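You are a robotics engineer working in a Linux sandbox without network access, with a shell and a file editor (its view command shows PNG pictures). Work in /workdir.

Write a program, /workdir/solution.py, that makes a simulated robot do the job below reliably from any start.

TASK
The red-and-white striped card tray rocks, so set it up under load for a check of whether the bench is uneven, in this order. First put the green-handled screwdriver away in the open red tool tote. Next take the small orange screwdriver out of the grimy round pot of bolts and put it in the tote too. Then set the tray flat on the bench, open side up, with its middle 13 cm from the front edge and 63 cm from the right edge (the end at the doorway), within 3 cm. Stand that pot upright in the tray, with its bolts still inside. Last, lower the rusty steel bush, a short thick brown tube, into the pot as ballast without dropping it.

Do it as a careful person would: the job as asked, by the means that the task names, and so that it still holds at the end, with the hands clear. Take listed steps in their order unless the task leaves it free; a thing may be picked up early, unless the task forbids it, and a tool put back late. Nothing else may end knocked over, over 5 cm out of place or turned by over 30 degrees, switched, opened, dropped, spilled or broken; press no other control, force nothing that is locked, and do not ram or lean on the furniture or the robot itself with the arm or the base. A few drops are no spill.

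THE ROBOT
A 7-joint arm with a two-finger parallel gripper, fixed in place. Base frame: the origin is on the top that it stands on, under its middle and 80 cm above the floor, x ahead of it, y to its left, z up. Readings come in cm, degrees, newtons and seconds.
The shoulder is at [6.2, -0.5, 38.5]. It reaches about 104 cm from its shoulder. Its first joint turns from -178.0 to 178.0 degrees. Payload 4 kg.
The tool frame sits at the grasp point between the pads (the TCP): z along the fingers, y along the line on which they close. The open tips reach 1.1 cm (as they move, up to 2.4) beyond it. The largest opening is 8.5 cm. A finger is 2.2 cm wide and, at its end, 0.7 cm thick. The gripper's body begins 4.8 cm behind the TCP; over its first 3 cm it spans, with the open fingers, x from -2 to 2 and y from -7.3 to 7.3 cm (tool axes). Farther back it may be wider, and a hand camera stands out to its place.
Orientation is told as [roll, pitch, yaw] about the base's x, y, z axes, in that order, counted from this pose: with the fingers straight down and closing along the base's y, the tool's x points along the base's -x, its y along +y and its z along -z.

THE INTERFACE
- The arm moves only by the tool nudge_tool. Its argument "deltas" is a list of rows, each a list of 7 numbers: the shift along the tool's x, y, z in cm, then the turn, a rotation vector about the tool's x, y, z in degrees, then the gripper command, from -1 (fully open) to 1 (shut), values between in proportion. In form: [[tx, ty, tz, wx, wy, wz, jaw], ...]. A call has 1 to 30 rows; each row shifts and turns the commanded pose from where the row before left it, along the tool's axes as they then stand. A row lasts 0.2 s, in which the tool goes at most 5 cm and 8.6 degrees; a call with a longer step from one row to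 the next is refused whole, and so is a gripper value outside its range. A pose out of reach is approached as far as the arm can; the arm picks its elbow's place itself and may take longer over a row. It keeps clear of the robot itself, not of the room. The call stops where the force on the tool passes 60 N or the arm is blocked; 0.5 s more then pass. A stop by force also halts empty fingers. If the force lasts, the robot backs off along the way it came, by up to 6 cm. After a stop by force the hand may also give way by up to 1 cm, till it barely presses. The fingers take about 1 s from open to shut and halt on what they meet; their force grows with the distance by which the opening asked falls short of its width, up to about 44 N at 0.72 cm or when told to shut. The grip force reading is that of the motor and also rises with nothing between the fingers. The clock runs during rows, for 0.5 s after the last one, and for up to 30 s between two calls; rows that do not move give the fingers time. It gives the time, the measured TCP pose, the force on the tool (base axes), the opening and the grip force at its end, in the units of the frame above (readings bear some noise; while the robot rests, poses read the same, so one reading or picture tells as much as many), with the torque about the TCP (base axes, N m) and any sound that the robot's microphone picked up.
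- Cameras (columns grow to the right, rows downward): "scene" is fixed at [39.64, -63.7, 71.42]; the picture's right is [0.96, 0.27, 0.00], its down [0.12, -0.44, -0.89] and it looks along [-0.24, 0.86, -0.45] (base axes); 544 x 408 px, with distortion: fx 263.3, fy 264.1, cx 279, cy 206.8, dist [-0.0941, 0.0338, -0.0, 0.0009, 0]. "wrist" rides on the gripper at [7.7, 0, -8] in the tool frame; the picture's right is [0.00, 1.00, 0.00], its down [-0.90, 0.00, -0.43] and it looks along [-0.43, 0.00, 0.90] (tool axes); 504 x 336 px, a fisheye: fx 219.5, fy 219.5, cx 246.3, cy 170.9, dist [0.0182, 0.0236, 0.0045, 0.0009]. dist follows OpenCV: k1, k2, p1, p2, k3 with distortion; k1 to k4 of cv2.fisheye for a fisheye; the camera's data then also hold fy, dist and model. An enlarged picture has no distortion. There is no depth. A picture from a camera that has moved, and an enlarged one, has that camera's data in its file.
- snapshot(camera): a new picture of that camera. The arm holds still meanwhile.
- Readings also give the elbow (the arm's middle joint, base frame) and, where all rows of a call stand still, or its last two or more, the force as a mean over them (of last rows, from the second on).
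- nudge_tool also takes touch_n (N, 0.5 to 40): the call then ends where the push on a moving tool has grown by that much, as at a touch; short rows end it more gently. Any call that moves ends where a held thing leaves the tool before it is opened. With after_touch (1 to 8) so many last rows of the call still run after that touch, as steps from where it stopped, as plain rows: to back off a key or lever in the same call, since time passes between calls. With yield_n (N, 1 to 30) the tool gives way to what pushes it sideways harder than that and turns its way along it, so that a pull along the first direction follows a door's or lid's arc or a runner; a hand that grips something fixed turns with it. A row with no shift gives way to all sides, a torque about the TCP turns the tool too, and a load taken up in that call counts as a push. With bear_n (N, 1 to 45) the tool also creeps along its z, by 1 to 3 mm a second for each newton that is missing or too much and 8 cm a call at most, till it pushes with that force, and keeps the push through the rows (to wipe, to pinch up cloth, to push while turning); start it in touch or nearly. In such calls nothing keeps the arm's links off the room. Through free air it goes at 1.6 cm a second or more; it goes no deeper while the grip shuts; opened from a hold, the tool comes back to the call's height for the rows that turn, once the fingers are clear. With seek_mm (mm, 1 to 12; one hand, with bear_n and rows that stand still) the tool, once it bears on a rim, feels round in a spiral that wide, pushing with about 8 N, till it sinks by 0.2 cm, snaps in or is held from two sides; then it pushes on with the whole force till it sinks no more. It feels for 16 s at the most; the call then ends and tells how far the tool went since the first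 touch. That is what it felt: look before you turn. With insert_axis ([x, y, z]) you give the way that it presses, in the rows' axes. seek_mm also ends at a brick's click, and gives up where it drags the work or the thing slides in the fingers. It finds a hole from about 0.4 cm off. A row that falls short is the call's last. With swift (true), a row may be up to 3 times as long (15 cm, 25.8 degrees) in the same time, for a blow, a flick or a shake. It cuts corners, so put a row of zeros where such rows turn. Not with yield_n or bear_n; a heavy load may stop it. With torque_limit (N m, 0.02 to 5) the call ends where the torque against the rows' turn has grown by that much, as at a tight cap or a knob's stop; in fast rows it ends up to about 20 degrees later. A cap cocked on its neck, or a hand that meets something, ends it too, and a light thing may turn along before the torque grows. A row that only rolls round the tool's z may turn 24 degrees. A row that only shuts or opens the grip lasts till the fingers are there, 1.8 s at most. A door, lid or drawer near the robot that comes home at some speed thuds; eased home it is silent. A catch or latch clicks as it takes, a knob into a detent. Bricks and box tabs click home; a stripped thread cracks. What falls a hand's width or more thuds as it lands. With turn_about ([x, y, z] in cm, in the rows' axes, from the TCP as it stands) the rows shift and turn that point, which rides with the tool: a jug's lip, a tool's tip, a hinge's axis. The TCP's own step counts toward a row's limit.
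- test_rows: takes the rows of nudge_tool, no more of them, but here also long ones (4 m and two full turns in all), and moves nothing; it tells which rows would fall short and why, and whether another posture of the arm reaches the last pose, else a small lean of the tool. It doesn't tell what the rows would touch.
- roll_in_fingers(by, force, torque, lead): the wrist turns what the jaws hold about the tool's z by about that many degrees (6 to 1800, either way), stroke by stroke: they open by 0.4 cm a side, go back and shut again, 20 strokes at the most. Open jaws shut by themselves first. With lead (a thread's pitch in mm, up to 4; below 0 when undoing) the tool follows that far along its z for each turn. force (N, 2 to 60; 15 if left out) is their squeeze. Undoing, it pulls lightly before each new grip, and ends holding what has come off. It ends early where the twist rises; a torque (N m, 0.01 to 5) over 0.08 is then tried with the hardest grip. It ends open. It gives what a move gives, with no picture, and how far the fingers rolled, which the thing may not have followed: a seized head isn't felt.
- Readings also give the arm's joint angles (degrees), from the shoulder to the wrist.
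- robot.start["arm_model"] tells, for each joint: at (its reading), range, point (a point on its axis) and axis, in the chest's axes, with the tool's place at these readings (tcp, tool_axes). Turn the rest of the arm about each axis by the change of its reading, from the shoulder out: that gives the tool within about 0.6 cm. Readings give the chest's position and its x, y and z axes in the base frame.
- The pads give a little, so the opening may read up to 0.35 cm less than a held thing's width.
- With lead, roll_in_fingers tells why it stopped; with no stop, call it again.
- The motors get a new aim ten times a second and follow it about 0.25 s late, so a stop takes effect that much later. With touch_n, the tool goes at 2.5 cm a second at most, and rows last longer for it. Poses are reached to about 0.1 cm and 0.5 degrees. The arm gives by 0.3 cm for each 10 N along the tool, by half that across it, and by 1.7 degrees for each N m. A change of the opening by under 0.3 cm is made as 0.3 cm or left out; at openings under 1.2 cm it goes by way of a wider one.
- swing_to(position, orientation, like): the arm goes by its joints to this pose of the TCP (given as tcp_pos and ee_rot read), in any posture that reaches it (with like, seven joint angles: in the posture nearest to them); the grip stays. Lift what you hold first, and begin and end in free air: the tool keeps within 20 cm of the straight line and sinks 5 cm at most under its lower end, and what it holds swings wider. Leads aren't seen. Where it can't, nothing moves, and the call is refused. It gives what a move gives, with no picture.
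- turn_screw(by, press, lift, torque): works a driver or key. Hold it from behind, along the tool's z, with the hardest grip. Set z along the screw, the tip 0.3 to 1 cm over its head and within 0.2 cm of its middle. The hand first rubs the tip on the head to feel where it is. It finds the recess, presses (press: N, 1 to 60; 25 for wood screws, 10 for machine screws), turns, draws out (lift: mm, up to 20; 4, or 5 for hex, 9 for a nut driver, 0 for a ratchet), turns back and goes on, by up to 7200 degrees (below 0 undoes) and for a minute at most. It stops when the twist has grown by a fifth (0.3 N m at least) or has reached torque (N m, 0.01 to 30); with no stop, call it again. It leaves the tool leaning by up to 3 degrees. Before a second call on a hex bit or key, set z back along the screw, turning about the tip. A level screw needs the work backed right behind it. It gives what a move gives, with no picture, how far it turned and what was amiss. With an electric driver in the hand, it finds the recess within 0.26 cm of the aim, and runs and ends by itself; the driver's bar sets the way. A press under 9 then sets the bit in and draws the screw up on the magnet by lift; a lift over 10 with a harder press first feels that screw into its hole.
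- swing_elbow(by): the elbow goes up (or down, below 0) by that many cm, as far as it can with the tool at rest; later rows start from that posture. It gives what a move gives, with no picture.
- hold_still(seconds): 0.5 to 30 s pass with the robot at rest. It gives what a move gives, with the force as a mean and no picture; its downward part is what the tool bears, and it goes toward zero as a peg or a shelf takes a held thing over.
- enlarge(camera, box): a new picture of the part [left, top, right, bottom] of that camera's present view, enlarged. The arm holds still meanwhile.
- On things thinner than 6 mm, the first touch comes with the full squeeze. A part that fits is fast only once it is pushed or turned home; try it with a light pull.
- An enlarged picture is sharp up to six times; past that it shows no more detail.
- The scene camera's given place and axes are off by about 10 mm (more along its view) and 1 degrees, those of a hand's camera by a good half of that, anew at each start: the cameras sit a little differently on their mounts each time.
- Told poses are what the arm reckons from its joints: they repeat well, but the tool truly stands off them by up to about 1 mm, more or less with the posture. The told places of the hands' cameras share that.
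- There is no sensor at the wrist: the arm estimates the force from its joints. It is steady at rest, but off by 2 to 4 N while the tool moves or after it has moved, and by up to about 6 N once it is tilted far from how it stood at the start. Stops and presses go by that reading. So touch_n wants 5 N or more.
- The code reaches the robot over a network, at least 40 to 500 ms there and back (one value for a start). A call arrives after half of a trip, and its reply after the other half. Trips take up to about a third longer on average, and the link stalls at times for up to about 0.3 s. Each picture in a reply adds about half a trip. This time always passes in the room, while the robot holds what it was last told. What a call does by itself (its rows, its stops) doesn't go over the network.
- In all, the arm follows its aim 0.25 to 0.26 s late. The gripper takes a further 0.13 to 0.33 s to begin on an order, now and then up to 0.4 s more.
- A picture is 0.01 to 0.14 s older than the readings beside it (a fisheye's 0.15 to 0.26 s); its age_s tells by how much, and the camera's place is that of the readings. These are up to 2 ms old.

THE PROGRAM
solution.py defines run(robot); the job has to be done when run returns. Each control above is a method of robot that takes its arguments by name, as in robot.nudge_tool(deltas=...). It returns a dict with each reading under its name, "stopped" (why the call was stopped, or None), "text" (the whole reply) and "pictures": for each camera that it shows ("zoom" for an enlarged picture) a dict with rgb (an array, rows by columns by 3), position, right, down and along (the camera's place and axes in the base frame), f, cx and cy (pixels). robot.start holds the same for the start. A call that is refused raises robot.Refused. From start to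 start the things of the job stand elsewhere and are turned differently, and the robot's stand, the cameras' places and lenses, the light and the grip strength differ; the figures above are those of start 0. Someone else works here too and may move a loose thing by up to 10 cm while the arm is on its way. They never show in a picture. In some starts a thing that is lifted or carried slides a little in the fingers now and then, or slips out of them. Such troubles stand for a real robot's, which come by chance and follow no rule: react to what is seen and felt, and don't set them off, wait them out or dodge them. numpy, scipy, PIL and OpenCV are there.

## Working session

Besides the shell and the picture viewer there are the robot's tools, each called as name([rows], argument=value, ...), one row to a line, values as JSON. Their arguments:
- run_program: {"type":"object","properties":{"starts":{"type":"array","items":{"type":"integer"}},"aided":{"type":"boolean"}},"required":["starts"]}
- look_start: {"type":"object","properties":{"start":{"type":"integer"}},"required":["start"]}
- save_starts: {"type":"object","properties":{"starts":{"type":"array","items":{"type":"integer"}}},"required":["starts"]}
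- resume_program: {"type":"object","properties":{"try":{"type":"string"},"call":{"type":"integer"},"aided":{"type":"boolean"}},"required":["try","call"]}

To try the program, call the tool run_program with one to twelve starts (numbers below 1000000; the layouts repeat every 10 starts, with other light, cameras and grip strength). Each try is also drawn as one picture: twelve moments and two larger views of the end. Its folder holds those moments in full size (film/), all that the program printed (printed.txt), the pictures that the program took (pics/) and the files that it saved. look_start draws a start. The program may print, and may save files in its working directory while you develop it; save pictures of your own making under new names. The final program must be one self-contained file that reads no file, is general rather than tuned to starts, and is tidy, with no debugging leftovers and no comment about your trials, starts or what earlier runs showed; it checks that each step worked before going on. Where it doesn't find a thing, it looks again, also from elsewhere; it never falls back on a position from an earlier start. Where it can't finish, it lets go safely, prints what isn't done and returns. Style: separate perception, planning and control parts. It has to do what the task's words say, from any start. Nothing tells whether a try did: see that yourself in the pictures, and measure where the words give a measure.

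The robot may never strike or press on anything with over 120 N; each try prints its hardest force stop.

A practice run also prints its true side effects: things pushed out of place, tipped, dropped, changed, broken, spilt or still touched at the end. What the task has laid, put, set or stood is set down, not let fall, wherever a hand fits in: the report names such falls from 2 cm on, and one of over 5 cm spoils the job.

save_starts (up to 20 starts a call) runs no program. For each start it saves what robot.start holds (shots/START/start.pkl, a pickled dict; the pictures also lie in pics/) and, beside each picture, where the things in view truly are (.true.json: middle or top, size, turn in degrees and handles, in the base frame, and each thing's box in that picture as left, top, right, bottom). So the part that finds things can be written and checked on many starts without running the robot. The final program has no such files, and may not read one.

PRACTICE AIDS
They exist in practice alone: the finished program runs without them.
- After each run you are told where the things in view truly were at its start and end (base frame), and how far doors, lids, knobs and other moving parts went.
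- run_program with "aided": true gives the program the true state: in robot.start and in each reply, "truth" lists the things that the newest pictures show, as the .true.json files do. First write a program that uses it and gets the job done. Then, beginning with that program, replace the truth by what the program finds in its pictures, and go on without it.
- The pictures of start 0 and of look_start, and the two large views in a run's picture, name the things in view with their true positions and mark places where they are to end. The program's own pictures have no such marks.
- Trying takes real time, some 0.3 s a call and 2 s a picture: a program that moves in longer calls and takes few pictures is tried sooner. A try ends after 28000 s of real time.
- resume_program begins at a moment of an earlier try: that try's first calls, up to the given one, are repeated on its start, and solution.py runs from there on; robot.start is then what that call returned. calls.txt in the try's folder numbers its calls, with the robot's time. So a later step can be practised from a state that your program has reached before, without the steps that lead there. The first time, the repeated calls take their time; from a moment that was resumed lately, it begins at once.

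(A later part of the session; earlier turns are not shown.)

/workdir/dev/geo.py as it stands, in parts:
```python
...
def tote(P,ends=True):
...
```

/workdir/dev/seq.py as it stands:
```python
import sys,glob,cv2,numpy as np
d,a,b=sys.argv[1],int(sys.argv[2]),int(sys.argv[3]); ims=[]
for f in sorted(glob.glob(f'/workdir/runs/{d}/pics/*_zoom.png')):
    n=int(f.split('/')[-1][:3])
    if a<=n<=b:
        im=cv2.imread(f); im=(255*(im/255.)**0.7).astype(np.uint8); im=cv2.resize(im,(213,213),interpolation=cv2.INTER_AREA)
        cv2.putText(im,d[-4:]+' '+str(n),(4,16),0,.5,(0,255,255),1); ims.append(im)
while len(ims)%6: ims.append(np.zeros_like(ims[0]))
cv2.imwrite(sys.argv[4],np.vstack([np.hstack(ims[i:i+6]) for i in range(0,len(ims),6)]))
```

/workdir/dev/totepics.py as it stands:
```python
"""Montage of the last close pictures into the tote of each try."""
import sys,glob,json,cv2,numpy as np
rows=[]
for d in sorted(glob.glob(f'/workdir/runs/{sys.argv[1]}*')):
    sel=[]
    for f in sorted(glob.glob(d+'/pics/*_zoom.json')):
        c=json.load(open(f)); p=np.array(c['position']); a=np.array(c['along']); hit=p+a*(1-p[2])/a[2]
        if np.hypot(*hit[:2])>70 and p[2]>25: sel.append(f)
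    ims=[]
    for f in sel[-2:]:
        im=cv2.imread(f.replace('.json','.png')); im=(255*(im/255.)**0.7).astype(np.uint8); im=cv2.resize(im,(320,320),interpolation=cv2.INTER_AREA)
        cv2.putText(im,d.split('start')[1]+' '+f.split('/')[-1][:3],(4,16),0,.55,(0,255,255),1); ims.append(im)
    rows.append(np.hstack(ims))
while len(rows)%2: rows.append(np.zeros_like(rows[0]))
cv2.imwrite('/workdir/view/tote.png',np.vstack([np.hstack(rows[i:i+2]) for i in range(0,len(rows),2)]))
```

run_program(starts=[150730,264811,379152,408563,513094,622475,739916,845207,901338,987649,66177,77280])

```text
start 150730: the program ran to its end; ended at 569 s after 309 calls; force stops 0; side effects: none; picture: runs/038_start150730/film.png
truly, at the start (base frame, cm): green screwdriver middle [15.9, 23.0, 2.5], turned 135.0 degrees; open red tool tote middle [64.5, 65.7, 9.0], turned 53.0 degrees; small orange screwdriver middle [45.4, 38.2, 3.1], turned 60.0 degrees; striped card tray middle [23.0, 15.9, 1.1], turned 135.0 degrees; bench front strip top [32.5, 33.9, 0.0], turned 45.0 degrees; grimy bolt pot middle [45.3, 38.2, 3.3], turned 45.0 degrees; striped card tray top [23.0, 15.9, 0.2], turned 135.0 degrees; rusty steel bush middle [20.6, 32.7, 3.3], turned 156.0 degrees
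truly, at the end (base frame, cm): green screwdriver middle [63.5, 64.8, 1.5], turned 115.0 degrees; open red tool tote middle [64.5, 65.7, 9.0], turned 53.0 degrees; striped card tray middle [32.1, 33.8, 1.0], turned 134.0 degrees; bench front strip top [32.5, 33.9, 0.0], turned 45.0 degrees; grimy bolt pot middle [32.1, 33.4, 3.7], turned 45.0 degrees; striped card tray top [32.1, 33.8, 0.2], turned 134.0 degrees; rusty steel bush middle [30.3, 31.8, 5.6], turned 158.0 degrees; dark bolt middle [31.0, 34.7, 1.6], turned 42.0 degrees; dark bolt middle [30.9, 32.4, 1.5], turned 49.0 degrees; dark bolt middle [32.5, 31.4, 1.6], turned 45.0 degrees; thread tape spool middle [31.5, 59.0, 1.3], turned 55.0 degrees; black-lidded gas reducer middle [23.7, 70.7, 5.8], turned -57.0 degrees; teal solenoid coil middle [39.4, 67.0, 2.5], turned 10.0 degrees; floral cloth middle [0.3, 45.3, 0.4], its own corners [[-1.2, 17.6, 0.1], [26.9, 48.1, 0.1], [2.6, 72.3, 0.1], [-26.3, 41.2, 0.1]], 84% lying open
The job is done.

start 264811: the program ran to its end; ended at 429 s after 256 calls; force stops 0; side effects: none; picture: runs/038_start264811/film.png
truly, at the start (base frame, cm): green screwdriver middle [42.4, 9.4, 2.5], turned 90.0 degrees; open red tool tote middle [88.0, 1.0, 9.0], turned 0.0 degrees; small orange screwdriver middle [59.1, -5.0, 3.1], turned 15.0 degrees; striped card tray middle [42.4, -0.6, 1.1], turned 90.0 degrees; bench front strip top [47.0, 1.0, 0.0], turned 0.0 degrees; grimy bolt pot middle [59.0, -5.0, 3.3], turned 0.0 degrees; striped card tray top [42.4, -0.6, 0.2], turned 90.0 degrees; rusty steel bush middle [61.0, 5.5, 3.3], turned 165.0 degrees; dark bolt middle [59.1, -3.3, 1.2], turned -3.0 degrees
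truly, at the end (base frame, cm): green screwdriver middle [85.6, 1.2, 1.5], turned 62.0 degrees; open red tool tote middle [88.0, 1.0, 9.0], turned 0.0 degrees; striped card tray middle [47.1, 1.0, 1.0], turned 90.0 degrees; bench front strip top [47.0, 1.0, 0.0], turned 0.0 degrees; grimy bolt pot middle [47.1, 1.2, 3.7], turned 2.0 degrees; striped card tray top [47.1, 1.0, 0.2], turned 90.0 degrees; rusty steel bush middle [44.8, 1.3, 5.6], turned 165.0 degrees; dark bolt middle [46.2, -0.6, 1.6], turned 2.0 degrees; dark bolt middle [45.7, 1.2, 1.5], turned 6.0 degrees; dark bolt middle [47.3, 2.9, 1.6], turned -1.0 degrees; thread tape spool middle [64.0, 19.5, 1.3], turned 10.0 degrees; black knurled idle screw middle [68.0, 25.7, 11.2], turned -102.0 degrees; teal solenoid coil middle [75.2, 19.5, 2.5], turned -35.0 degrees; black-lidded gas reducer middle [66.7, 33.3, 5.8], turned -102.0 degrees; floral cloth middle [32.2, 31.8, 0.4], its own corners [[11.6, 13.4, 0.1], [53.0, 14.9, 0.1], [53.0, 49.3, 0.1], [10.6, 47.7, 0.1]], 84% lying open
The job is done.

start 379152: the program ran to its end; ended at 511 s after 270 calls; force stops 0; side effects: none; picture: runs/038_start379152/film.png
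truly, at the start (base frame, cm): green screwdriver middle [14.3, 25.7, 2.5], turned 135.0 degrees; open red tool tote middle [61.5, 62.9, 9.0], turned 45.0 degrees; small orange screwdriver middle [45.4, 38.2, 3.1], turned 60.0 degrees; striped card tray middle [21.4, 18.6, 1.1], turned 135.0 degrees; bench front strip top [32.5, 33.9, 0.0], turned 45.0 degrees; grimy bolt pot middle [45.3, 38.2, 3.3], turned 45.0 degrees; striped card tray top [21.4, 18.6, 0.2], turned 135.0 degrees; rusty steel bush middle [31.7, 47.5, 3.3], turned -135.0 degrees; dark bolt middle [44.2, 37.1, 1.2], turned 49.0 degrees; dark bolt middle [45.8, 36.1, 1.2], turned 45.0 degrees; dark bolt middle [44.1, 39.4, 1.2], turned 42.0 degrees
truly, at the end (base frame, cm): green screwdriver middle [60.4, 62.1, 1.5], turned 107.0 degrees; open red tool tote middle [61.5, 62.9, 9.0], turned 45.0 degrees; striped card tray middle [32.2, 33.7, 1.0], turned 135.0 degrees; bench front strip top [32.5, 33.9, 0.0], turned 45.0 degrees; grimy bolt pot middle [32.3, 33.4, 3.7], turned 45.0 degrees; striped card tray top [32.2, 33.7, 0.2], turned 135.0 degrees; rusty steel bush middle [30.5, 31.8, 5.6], turned -135.0 degrees; dark bolt middle [31.1, 34.6, 1.6], turned 42.0 degrees; dark bolt middle [31.1, 32.3, 1.5], turned 49.0 degrees; dark bolt middle [32.8, 31.4, 1.6], turned 45.0 degrees; thread tape spool middle [31.5, 59.0, 1.3], turned 55.0 degrees; black-lidded gas reducer middle [23.7, 70.7, 5.8], turned -57.0 degrees; teal solenoid coil middle [39.4, 67.0, 2.5], turned 10.0 degrees; floral cloth middle [0.3, 45.3, 0.4], its own corners [[-1.2, 17.6, 0.1], [26.9, 48.1, 0.1], [2.6, 72.3, 0.1], [-26.3, 41.2, 0.1]], 84% lying open
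The job is done.

start 408563: the program ran to its end; ended at 542 s after 311 calls; force stops 0; side effects: none; picture: runs/038_start408563/film.png
truly, at the start (base frame, cm): green screwdriver middle [29.9, 5.8, 2.5], turned 90.0 degrees; open red tool tote middle [88.0, 1.0, 9.0], turned 0.0 degrees; small orange screwdriver middle [59.1, -5.0, 3.1], turned 15.0 degrees; striped card tray middle [29.9, -4.2, 1.1], turned 90.0 degrees; bench front strip top [47.0, 1.0, 0.0], turned 0.0 degrees; grimy bolt pot middle [59.0, -5.0, 3.3], turned 0.0 degrees; striped card tray top [29.9, -4.2, 0.2], turned 90.0 degrees; rusty steel bush middle [43.6, -3.7, 3.3], turned 136.0 degrees; black knurled idle screw middle [68.0, 25.7, 11.2], turned -102.0 degrees; black-lidded gas reducer middle [66.7, 33.3, 5.8], turned -102.0 degrees; thread tape spool middle [64.0, 19.5, 1.3], turned 10.0 degrees; floral cloth middle [32.2, 31.8, 0.4], its own corners [[11.6, 13.4, 0.1], [53.0, 14.9, 0.1], [53.0, 49.3, 0.1], [10.6, 47.7, 0.1]], 84% lying open
truly, at the end (base frame, cm): green screwdriver middle [85.7, 1.0, 1.5], turned 64.0 degrees; open red tool tote middle [88.0, 1.0, 9.0], turned 0.0 degrees; striped card tray middle [47.2, 1.3, 1.0], turned 90.0 degrees; bench front strip top [47.0, 1.0, 0.0], turned 0.0 degrees; grimy bolt pot middle [47.3, 1.4, 3.7], turned 0.0 degrees; striped card tray top [47.2, 1.3, 0.2], turned 90.0 degrees; rusty steel bush middle [44.7, 1.7, 5.5], turned 137.0 degrees; dark bolt middle [46.3, -0.4, 1.7], turned 0.0 degrees; dark bolt middle [45.9, 1.5, 1.5], turned 4.0 degrees; dark bolt middle [47.5, 3.1, 1.7], turned -3.0 degrees; thread tape spool middle [64.0, 19.5, 1.3], turned 10.0 degrees; black-lidded gas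 reducer middle [66.7, 33.3, 5.8], turned -102.0 degrees
The job is done.

start 513094: the program ran to its end; ended at 602 s after 339 calls; force stops 0; side effects: none; picture: runs/038_start513094/film.png
truly, at the start (base frame, cm): green screwdriver middle [14.8, 31.9, 2.5], turned 135.0 degrees; open red tool tote middle [61.5, 62.9, 9.0], turned 45.0 degrees; small orange screwdriver middle [45.4, 38.2, 3.1], turned 60.0 degrees; striped card tray middle [21.9, 24.8, 1.1], turned 135.0 degrees; bench front strip top [32.5, 33.9, 0.0], turned 45.0 degrees; grimy bolt pot middle [45.3, 38.2, 3.3], turned 45.0 degrees; striped card tray top [21.9, 24.8, 0.2], turned 135.0 degrees; rusty steel bush middle [31.9, 33.7, 3.3], turned 164.0 degrees
truly, at the end (base frame, cm): green screwdriver middle [60.6, 62.1, 1.5], turned 107.0 degrees; open red tool tote middle [61.5, 62.9, 9.0], turned 45.0 degrees; small orange screwdriver middle [54.8, 58.5, 0.9], turned 63.0 degrees; striped card tray middle [31.5, 32.9, 1.0], turned 135.0 degrees; bench front strip top [32.5, 33.9, 0.0], turned 45.0 degrees; grimy bolt pot middle [31.5, 32.5, 3.7], turned 46.0 degrees; striped card tray top [31.5, 32.9, 0.2], turned 135.0 degrees; rusty steel bush middle [29.7, 30.8, 5.6], turned 157.0 degrees; dark bolt middle [30.3, 33.8, 1.7], turned 43.0 degrees; dark bolt middle [30.4, 31.4, 1.5], turned 50.0 degrees; dark bolt middle [32.0, 30.5, 1.6], turned 45.0 degrees; thread tape spool middle [31.5, 59.0, 1.3], turned 55.0 degrees; black knurled idle screw middle [30.0, 66.3, 11.2], turned -57.0 degrees; black-lidded gas reducer middle [23.7, 70.7, 5.8], turned -57.0 degrees; teal solenoid coil middle [39.4, 67.0, 2.5], turned 10.0 degrees; floral cloth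 middle [0.3, 45.3, 0.4], its own corners [[-1.2, 17.6, 0.1], [26.9, 48.1, 0.1], [2.6, 72.3, 0.1], [-26.3, 41.2, 0.1]], 84% lying open
Setback: the card tray has been moved
The job is done.

start 622475: the program ran to its end; ended at 557 s after 322 calls; force stops 0; side effects: none; picture: runs/038_start622475/film.png
truly, at the start (base frame, cm): green screwdriver middle [33.2, 7.9, 2.5], turned 90.0 degrees; open red tool tote middle [93.2, -1.0, 9.0], turned 172.0 degrees; small orange screwdriver middle [59.1, -5.0, 3.1], turned 15.0 degrees; striped card tray middle [33.2, -2.1, 1.1], turned 90.0 degrees; bench front strip top [47.0, 1.0, 0.0], turned 0.0 degrees; grimy bolt pot middle [59.0, -5.0, 3.3], turned 0.0 degrees; striped card tray top [33.2, -2.1, 0.2], turned 90.0 degrees; rusty steel bush middle [44.6, 8.8, 3.3], turned 115.0 degrees
truly, at the end (base frame, cm): green screwdriver middle [91.5, -0.5, 1.5], turned 55.0 degrees; open red tool tote middle [93.2, -1.0, 9.0], turned 172.0 degrees; small orange screwdriver middle [85.6, 2.6, 0.9], turned 11.0 degrees; striped card tray middle [46.5, 1.4, 1.0], turned 90.0 degrees; bench front strip top [47.0, 1.0, 0.0], turned 0.0 degrees; grimy bolt pot middle [46.3, 1.3, 3.7], turned 0.0 degrees; striped card tray top [46.5, 1.4, 0.2], turned 90.0 degrees; rusty steel bush middle [43.9, 1.5, 5.6], turned 113.0 degrees; dark bolt middle [45.1, -0.5, 1.6], turned 0.0 degrees; dark bolt middle [46.3, 3.1, 1.6], turned -3.0 degrees; dark bolt middle [44.6, 1.4, 1.5], turned 4.0 degrees; thread tape spool middle [64.0, 19.5, 1.3], turned 10.0 degrees; black-lidded gas reducer middle [66.7, 33.3, 5.8], turned -102.0 degrees; floral cloth middle [32.2, 31.8, 0.4], its own corners [[11.6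, 13.4, 0.1], [53.0, 14.9, 0.1], [53.0, 49.3, 0.1], [10.6, 47.7, 0.1]], 84% lying open
The job is done.

start 739916: the program ran to its end; ended at 462 s after 270 calls; force stops 0; side effects: none; picture: runs/038_start739916/film.png
truly, at the start (base frame, cm): green screwdriver middle [42.1, 5.5, 2.5], turned 90.0 degrees; open red tool tote middle [88.0, 1.0, 9.0], turned 0.0 degrees; small orange screwdriver middle [59.1, -5.0, 3.1], turned 15.0 degrees; striped card tray middle [42.1, -4.5, 1.1], turned 90.0 degrees; bench front strip top [47.0, 1.0, 0.0], turned 0.0 degrees; grimy bolt pot middle [59.0, -5.0, 3.3], turned 0.0 degrees; striped card tray top [42.1, -4.5, 0.2], turned 90.0 degrees; rusty steel bush middle [62.1, 7.9, 3.3], turned 150.0 degrees; dark bolt middle [59.1, -3.3, 1.2], turned -3.0 degrees
truly, at the end (base frame, cm): green screwdriver middle [86.0, 1.2, 1.5], turned 63.0 degrees; open red tool tote middle [88.0, 1.0, 9.0], turned 0.0 degrees; small orange screwdriver middle [78.2, 1.3, 0.9], turned 13.0 degrees; striped card tray middle [47.1, 1.3, 1.0], turned 90.0 degrees; bench front strip top [47.0, 1.0, 0.0], turned 0.0 degrees; grimy bolt pot middle [47.3, 1.4, 3.7], turned 2.0 degrees; striped card tray top [47.1, 1.3, 0.2], turned 90.0 degrees; rusty steel bush middle [44.7, 1.4, 5.5], turned 150.0 degrees; dark bolt middle [46.3, -0.5, 1.6], turned 2.0 degrees; dark bolt middle [45.8, 1.3, 1.5], turned 6.0 degrees; dark bolt middle [47.4, 3.1, 1.6], turned -1.0 degrees; thread tape spool middle [64.0, 19.5, 1.3], turned 10.0 degrees; black knurled idle screw middle [68.0, 25.7, 11.2], turned -102.0 degrees; black-lidded gas reducer middle [66.7, 33.3, 5.8], turned -102.0 degrees; floral cloth middle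 [32.2, 31.8, 0.4], its own corners [[11.6, 13.4, 0.1], [53.0, 14.9, 0.1], [53.0, 49.3, 0.1], [10.6, 47.7, 0.1]], 84% lying open
Setback: the card tray has been moved
The job is done.

start 845207: the program ran to its end; ended at 516 s after 308 calls; force stops 0; side effects: none; picture: runs/038_start845207/film.png
truly, at the start (base frame, cm): green screwdriver middle [16.2, 23.8, 2.5], turned 135.0 degrees; open red tool tote middle [61.5, 62.9, 9.0], turned 45.0 degrees; small orange screwdriver middle [45.4, 38.2, 3.1], turned 60.0 degrees; striped card tray middle [23.3, 16.8, 1.1], turned 135.0 degrees; grimy bolt pot middle [45.3, 38.2, 3.3], turned 45.0 degrees; striped card tray top [23.3, 16.8, 0.2], turned 135.0 degrees; rusty steel bush middle [32.0, 34.9, 3.3], turned 87.0 degrees; black knurled idle screw middle [30.0, 66.3, 11.2], turned -57.0 degrees; black-lidded gas reducer middle [23.7, 70.7, 5.8], turned -57.0 degrees; thread tape spool middle [31.5, 59.0, 1.3], turned 55.0 degrees
truly, at the end (base frame, cm): green screwdriver middle [60.4, 62.0, 1.5], turned 108.0 degrees; open red tool tote middle [61.5, 62.9, 9.0], turned 45.0 degrees; small orange screwdriver middle [54.6, 57.9, 0.9], turned 66.0 degrees; striped card tray middle [31.9, 33.5, 1.0], turned 135.0 degrees; bench front strip top [32.5, 33.9, 0.0], turned 45.0 degrees; grimy bolt pot middle [32.1, 33.0, 3.7], turned 46.0 degrees; striped card tray top [31.9, 33.5, 0.2], turned 135.0 degrees; rusty steel bush middle [30.4, 31.3, 5.6], turned 83.0 degrees; dark bolt middle [31.0, 34.3, 1.6], turned 43.0 degrees; dark bolt middle [31.0, 32.0, 1.5], turned 49.0 degrees; dark bolt middle [32.7, 31.0, 1.6], turned 45.0 degrees; thread tape spool middle [31.5,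 59.0, 1.3], turned 55.0 degrees; black knurled idle screw middle [30.0, 66.3, 11.2], turned -57.0 degrees; black-lidded gas reducer middle [23.7, 70.7, 5.8], turned -57.0 degrees; teal solenoid coil middle [39.4, 67.0, 2.5], turned 10.0 degrees; floral cloth middle [0.3, 45.3, 0.4], its own corners [[-1.2, 17.6, 0.1], [26.9, 48.1, 0.1], [2.6, 72.3, 0.1], [-26.3, 41.2, 0.1]], 84% lying open
The job is done.

start 901338: the program ran to its end; ended at 545 s after 321 calls; force stops 0; side effects: none; picture: runs/038_start901338/film.png
truly, at the start (base frame, cm): green screwdriver middle [30.5, 8.9, 2.5], turned 90.0 degrees; open red tool tote middle [83.0, 1.0, 9.0], turned 0.0 degrees; small orange screwdriver middle [54.1, -5.0, 3.1], turned 15.0 degrees; striped card tray middle [30.5, -1.1, 1.1], turned 90.0 degrees; bench front strip top [42.0, 1.0, 0.0], turned 0.0 degrees; grimy bolt pot middle [54.0, -5.0, 3.3], turned 0.0 degrees; striped card tray top [30.5, -1.1, 0.2], turned 90.0 degrees; rusty steel bush middle [48.5, 3.7, 3.3], turned 3.0 degrees; black knurled idle screw middle [63.0, 25.7, 11.2], turned -102.0 degrees
truly, at the end (base frame, cm): green screwdriver middle [81.0, 1.0, 1.5], turned 62.0 degrees; open red tool tote middle [83.0, 1.0, 9.0], turned 0.0 degrees; small orange screwdriver middle [74.8, 1.6, 0.9], turned 6.0 degrees; striped card tray middle [42.2, 1.0, 1.0], turned 90.0 degrees; bench front strip top [42.0, 1.0, 0.0], turned 0.0 degrees; grimy bolt pot middle [42.5, 1.1, 3.7], turned -1.0 degrees; striped card tray top [42.2, 1.0, 0.2], turned 90.0 degrees; rusty steel bush middle [39.8, 1.3, 5.5], turned 3.0 degrees; dark bolt middle [41.4, -0.7, 1.6], turned -1.0 degrees; dark bolt middle [41.0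, 1.1, 1.5], turned 3.0 degrees; dark bolt middle [42.7, 2.8, 1.6], turned -4.0 degrees; thread tape spool middle [59.0, 19.5, 1.3], turned 10.0 degrees; teal solenoid coil middle [70.2, 19.5, 2.5], turned -35.0 degrees; black-lidded gas reducer middle [61.7, 33.3, 5.8], turned -102.0 degrees
Setback: the card tray has been moved
The job is done.

start 987649: the program ran to its end; ended at 464 s after 264 calls; force stops 0; side effects: none; picture: runs/038_start987649/film.png
truly, at the start (base frame, cm): green screwdriver middle [40.6, 5.9, 2.5], turned 90.0 degrees; open red tool tote middle [94.7, -0.3, 9.0], turned 173.0 degrees; small orange screwdriver middle [59.1, -5.0, 3.1], turned 15.0 degrees; striped card tray middle [40.6, -4.1, 1.1], turned 90.0 degrees; bench front strip top [47.0, 1.0, 0.0], turned 0.0 degrees; grimy bolt pot middle [59.0, -5.0, 3.3], turned 0.0 degrees; striped card tray top [40.6, -4.1, 0.2], turned 90.0 degrees; rusty steel bush middle [56.1, 8.6, 3.3], turned -52.0 degrees; black knurled idle screw middle [68.0, 25.7, 11.2], turned -102.0 degrees; black-lidded gas reducer middle [66.7, 33.3, 5.8], turned -102.0 degrees
truly, at the end (base frame, cm): green screwdriver middle [92.6, -0.1, 1.5], turned 55.0 degrees; open red tool tote middle [94.7, -0.3, 9.0], turned 172.0 degrees; striped card tray middle [46.5, 1.0, 1.0], turned 90.0 degrees; bench front strip top [47.0, 1.0, 0.0], turned 0.0 degrees; grimy bolt pot middle [46.3, 1.0, 3.7], turned 1.0 degrees; striped card tray top [46.5, 1.0, 0.2], turned 90.0 degrees; rusty steel bush middle [43.9, 1.1, 5.6], turned -52.0 degrees; dark bolt middle [45.1, -0.8, 1.6], turned 1.0 degrees; dark bolt middle [46.3, 2.7, 1.6], turned -2.0 degrees; dark bolt middle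 [44.7, 1.0, 1.5], turned 5.0 degrees; thread tape spool middle [64.0, 19.5, 1.3], turned 10.0 degrees; black knurled idle screw middle [68.0, 25.7, 11.2], turned -102.0 degrees; teal solenoid coil middle [75.2, 19.5, 2.5], turned -35.0 degrees; black-lidded gas reducer middle [66.7, 33.3, 5.8], turned -102.0 degrees
The job is done.

start 66177: the program ran to its end; ended at 519 s after 302 calls; force stops 0; side effects: none; picture: runs/038_start66177/film.png
truly, at the start (base frame, cm): green screwdriver middle [16.2, 23.9, 2.5], turned 135.0 degrees; open red tool tote middle [61.5, 62.9, 9.0], turned 45.0 degrees; small orange screwdriver middle [45.3, 38.2, 3.1], turned 60.0 degrees; striped card tray middle [23.3, 16.8, 1.1], turned 135.0 degrees; grimy bolt pot middle [45.3, 38.2, 3.3], turned 45.0 degrees; striped card tray top [23.3, 16.8, 0.2], turned 135.0 degrees; rusty steel bush middle [32.0, 34.9, 3.3], turned 87.0 degrees; black knurled idle screw middle [30.0, 66.3, 11.2], turned -57.0 degrees
truly, at the end (base frame, cm): green screwdriver middle [60.6, 62.0, 1.5], turned 108.0 degrees; open red tool tote middle [61.5, 62.9, 9.0], turned 45.0 degrees; small orange screwdriver middle [54.4, 57.5, 0.9], turned 63.0 degrees; striped card tray middle [31.8, 33.8, 1.0], turned 135.0 degrees; bench front strip top [32.5, 33.9, 0.0], turned 45.0 degrees; grimy bolt pot middle [31.8, 33.6, 3.7], turned 45.0 degrees; striped card tray top [31.8, 33.8, 0.2], turned 135.0 degrees; rusty steel bush middle [29.9, 31.9, 5.6], turned 83.0 degrees; dark bolt middle [30.6, 34.8, 1.7], turned 42.0 degrees; dark bolt middle [30.6, 32.5, 1.5], turned 49.0 degrees; dark bolt middle [32.2, 31.4, 1.6], turned 45.0 degrees; thread tape spool middle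 [31.5, 59.0, 1.3], turned 55.0 degrees; black knurled idle screw middle [30.0, 66.3, 11.2], turned -57.0 degrees; black-lidded gas reducer middle [23.7, 70.7, 5.8], turned -57.0 degrees; floral cloth middle [0.3, 45.3, 0.4], its own corners [[-1.3, 17.6, 0.1], [26.9, 48.1, 0.1], [2.6, 72.3, 0.1], [-26.3, 41.2, 0.1]], 84% lying open; teal solenoid coil middle [39.3, 67.0, 2.5], turned 10.0 degrees
The job is done.

start 77280: the program ran to its end; ended at 540 s after 304 calls; force stops 0; side effects: none; picture: runs/038_start77280/film.png
truly, at the start (base frame, cm): green screwdriver middle [15.9, 23.0, 2.5], turned 135.0 degrees; open red tool tote middle [64.5, 65.7, 9.0], turned 53.0 degrees; small orange screwdriver middle [45.4, 38.2, 3.1], turned 60.0 degrees; striped card tray middle [23.0, 15.9, 1.1], turned 135.0 degrees; bench front strip top [32.5, 33.9, 0.0], turned 45.0 degrees; grimy bolt pot middle [45.3, 38.2, 3.3], turned 45.0 degrees; striped card tray top [23.0, 15.9, 0.2], turned 135.0 degrees; rusty steel bush middle [20.6, 32.7, 3.3], turned 156.0 degrees
truly, at the end (base frame, cm): green screwdriver middle [63.8, 64.5, 1.5], turned 114.0 degrees; open red tool tote middle [64.5, 65.7, 9.0], turned 53.0 degrees; small orange screwdriver middle [57.5, 59.1, 0.9], turned 71.0 degrees; striped card tray middle [31.4, 33.0, 1.0], turned 134.0 degrees; bench front strip top [32.5, 33.9, 0.0], turned 45.0 degrees; grimy bolt pot middle [31.5, 32.6, 3.7], turned 46.0 degrees; striped card tray top [31.4, 33.0, 0.2], turned 134.0 degrees; rusty steel bush middle [29.7, 30.9, 5.6], turned 157.0 degrees; dark bolt middle [30.3, 33.9, 1.6], turned 43.0 degrees; dark bolt middle [30.3, 31.5, 1.5], turned 50.0 degrees; dark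 bolt middle [32.0, 30.5, 1.6], turned 45.0 degrees; thread tape spool middle [31.5, 59.0, 1.3], turned 55.0 degrees; black knurled idle screw middle [30.0, 66.3, 11.2], turned -57.0 degrees; floral cloth middle [0.3, 45.3, 0.4], its own corners [[-1.2, 17.6, 0.1], [26.9, 48.1, 0.1], [2.6, 72.3, 0.1], [-26.3, 41.2, 0.1]], 84% lying open; black-lidded gas reducer middle [23.7, 70.7, 5.8], turned -57.0 degrees; teal solenoid coil middle [39.4, 67.0, 2.5], turned 10.0 degrees
The job is done.
```

```bash
cd /workdir; python3 dev/totepics.py 038; python3 - <<'E'
import cv2,glob,json,numpy as np
t=cv2.imread('/workdir/view/tote.png'); cv2.imwrite('/workdir/view/tote.png',cv2.resize(t,None,fx=.7,fy=.7,interpolation=cv2.INTER_AREA))
ims=[]
for d in sorted(glob.glob('/workdir/runs/038*')):
    f=sorted(glob.glob(d+'/film/*'))
    im=cv2.imread(d+'/film.png')[600:,660:1260]; im=cv2.resize(im,(420,280),interpolation=cv2.INTER_AREA); cv2.putText(im,d.split('start')[1],(4,272),0,.6,(255,255,255),2); ims.append(im)
cv2.imwrite('/workdir/view/ends.png',np.vstack([np.hstack(ims[i:i+3]) for i in range(0,12,3)]))
E
python3 dev/seq.py 038_start513094 205 275 view/a.png; python3 dev/seq.py 038_start739916 160 215 view/b.png; python3 dev/seq.py 038_start901338 205 262 view/c.png; python3 -c "
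import cv2,numpy as np
cv2.imwrite('/workdir/view/a.png',np.vstack([cv2.imread('/workdir/view/%s.png'%k) for k in 'abc']))"
```

```text
(no output)
```

View /workdir/view/tote.png

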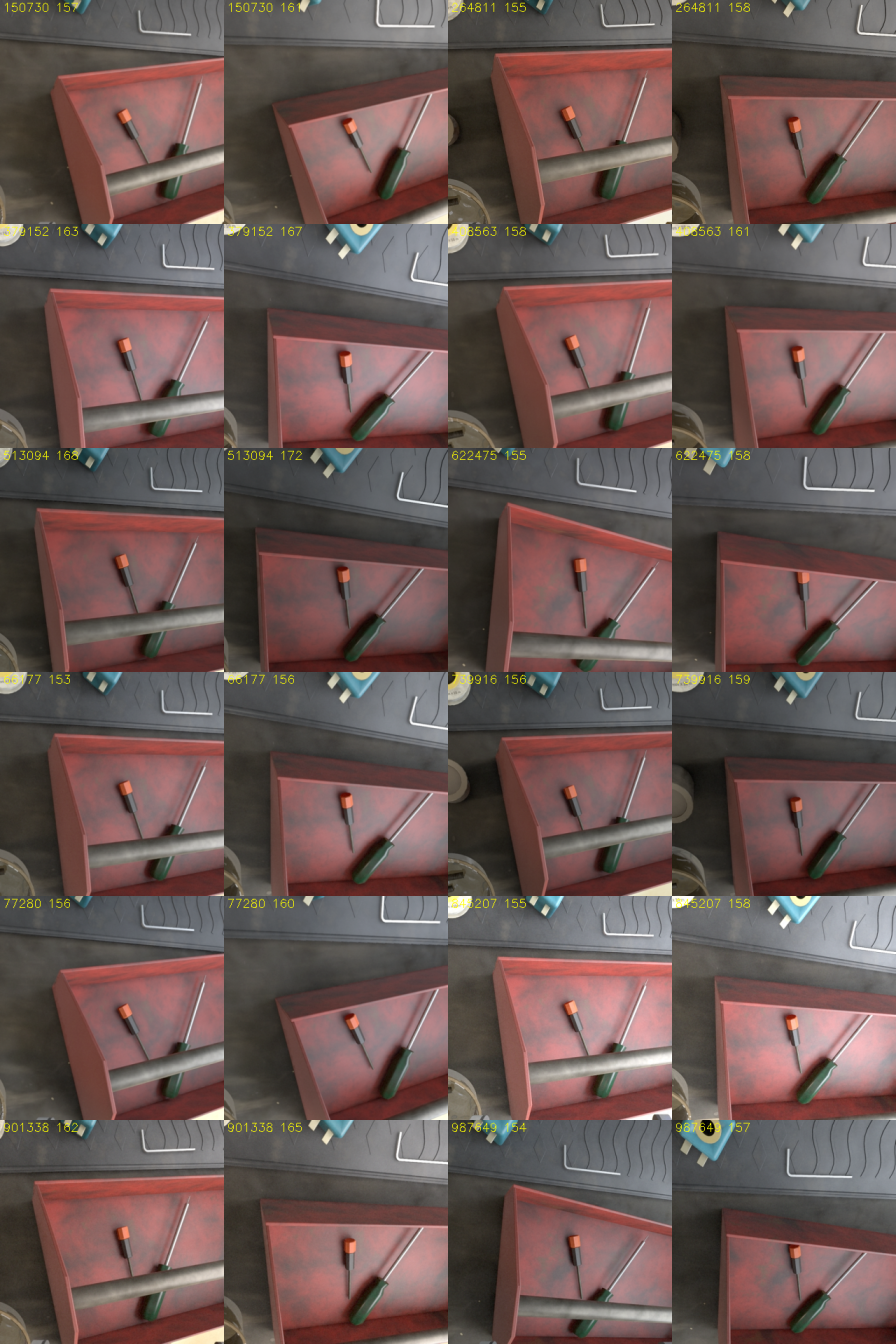

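View /workdir/view/ends.png

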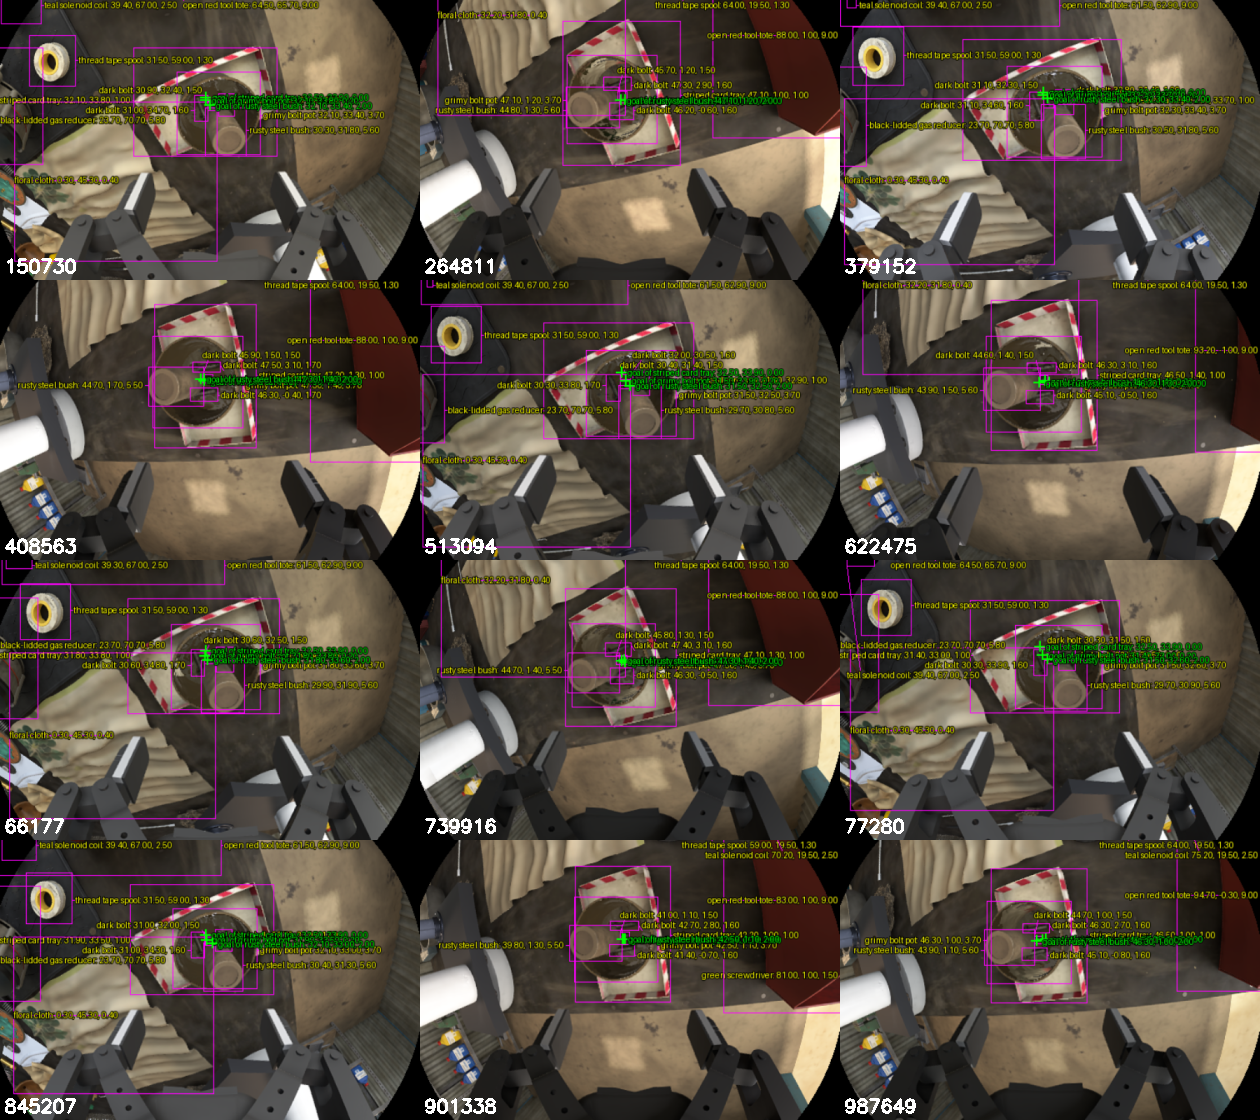

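View /workdir/view/a.png

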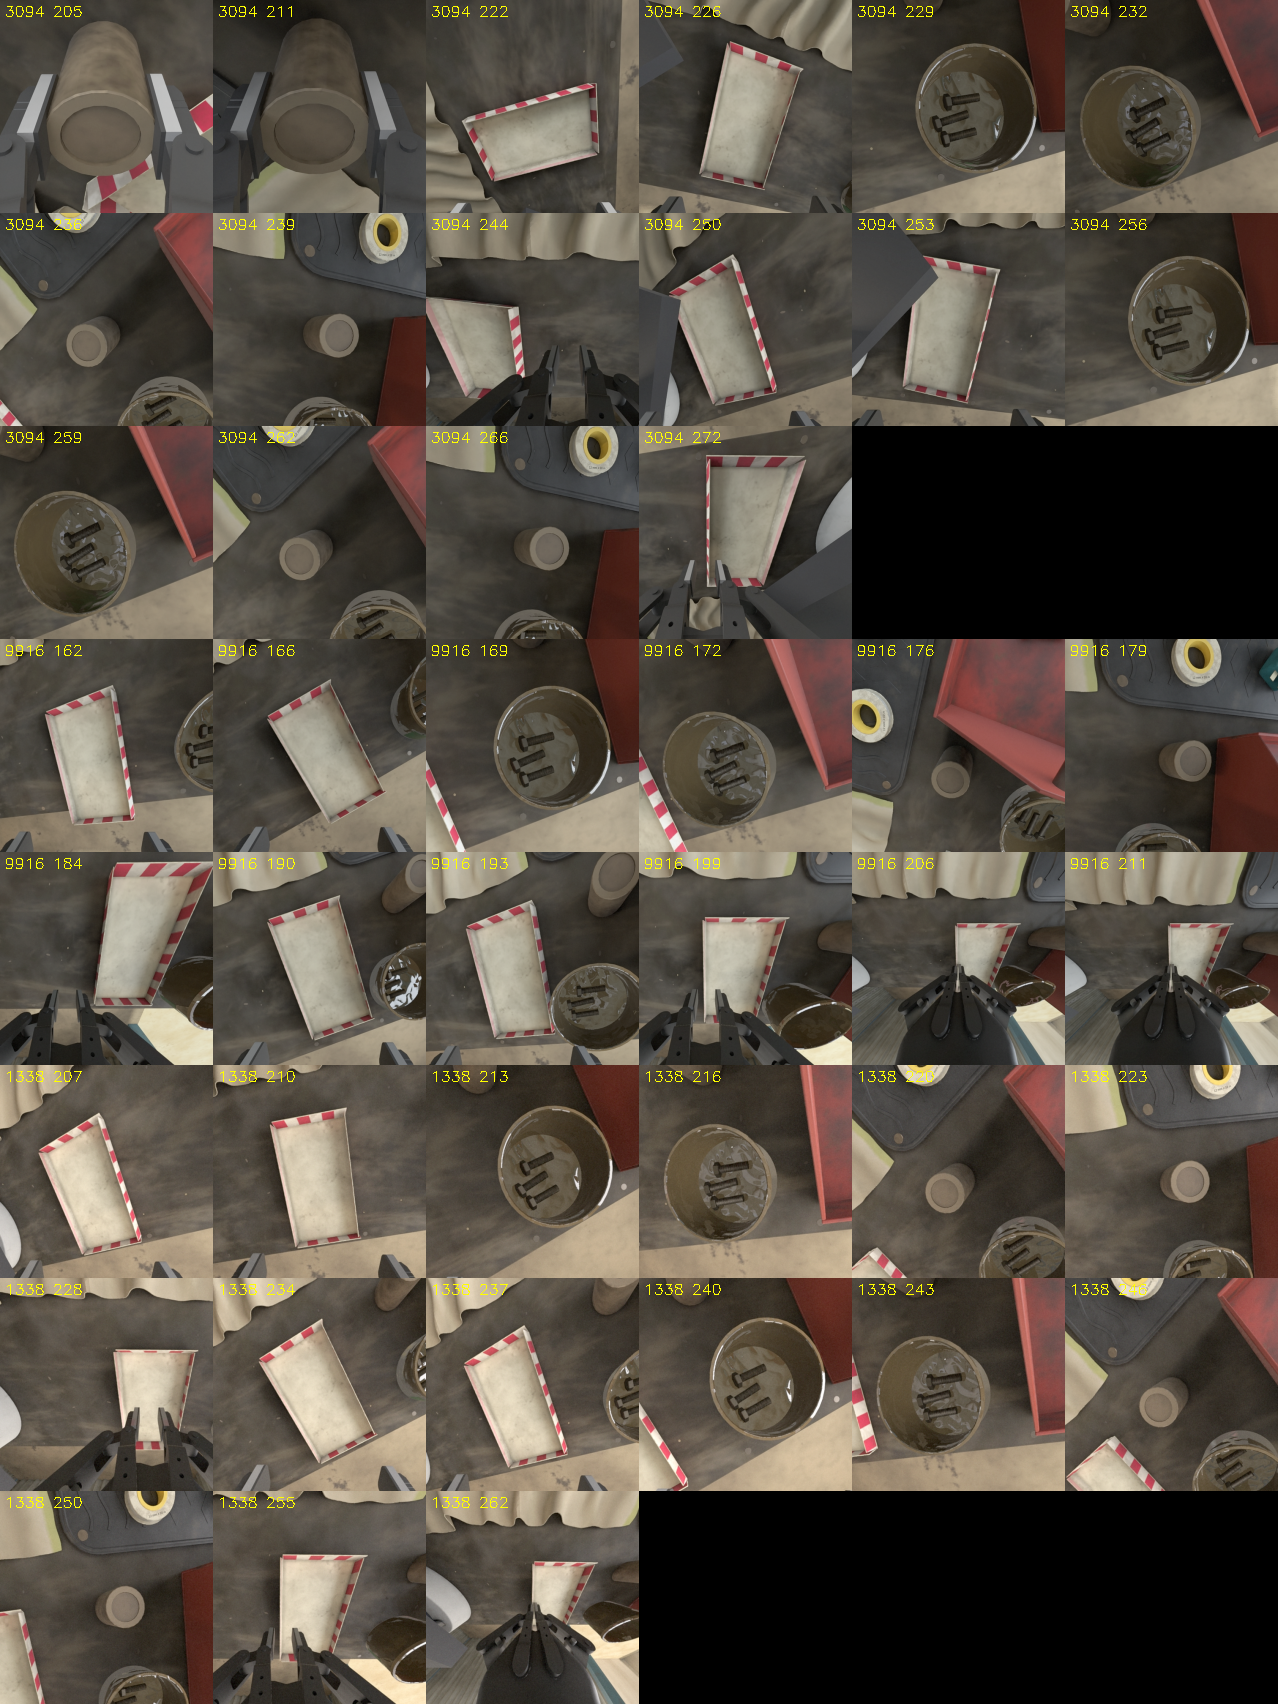

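```bash
cd /workdir; md5sum solution.py dev/old/final_2.py runs/038_start77280/solution.py; grep -n "^import\|^from\|^def run" solution.py; tail -4 solution.py
```

```text
a44518dc7d29d2905e864a491fca8ee9  solution.py
a44518dc7d29d2905e864a491fca8ee9  dev/old/final_2.py
a44518dc7d29d2905e864a491fca8ee9  runs/038_start77280/solution.py
6:import contextlib
7:import functools
8:import itertools
9:from dataclasses import dataclass
11:import cv2
12:import numpy as np
13:from scipy.optimize import least_squares
14:from scipy.spatial.transform import Rotation
1940:def run(robot):

def run(robot):
    left = Job(robot).do()
    print("Not done: " + "; ".join(left) if left else "The job is done.")
```

```bash
cd /workdir && md5sum solution.py dev/old/final_2.py && python3 -m py_compile solution.py && echo compiles && wc -l solution.py && grep -nE "open\(|truth|pickle|imwrite|np\.save|np\.load" solution.py; ls runs | tail -3; ls runs/038 | head -20
```

```text
a44518dc7d29d2905e864a491fca8ee9  solution.py
a44518dc7d29d2905e864a491fca8ee9  dev/old/final_2.py
compiles
1942 solution.py
038_start845207
038_start901338
038_start987649ls: cannot access 'runs/038': No such file or directory
```

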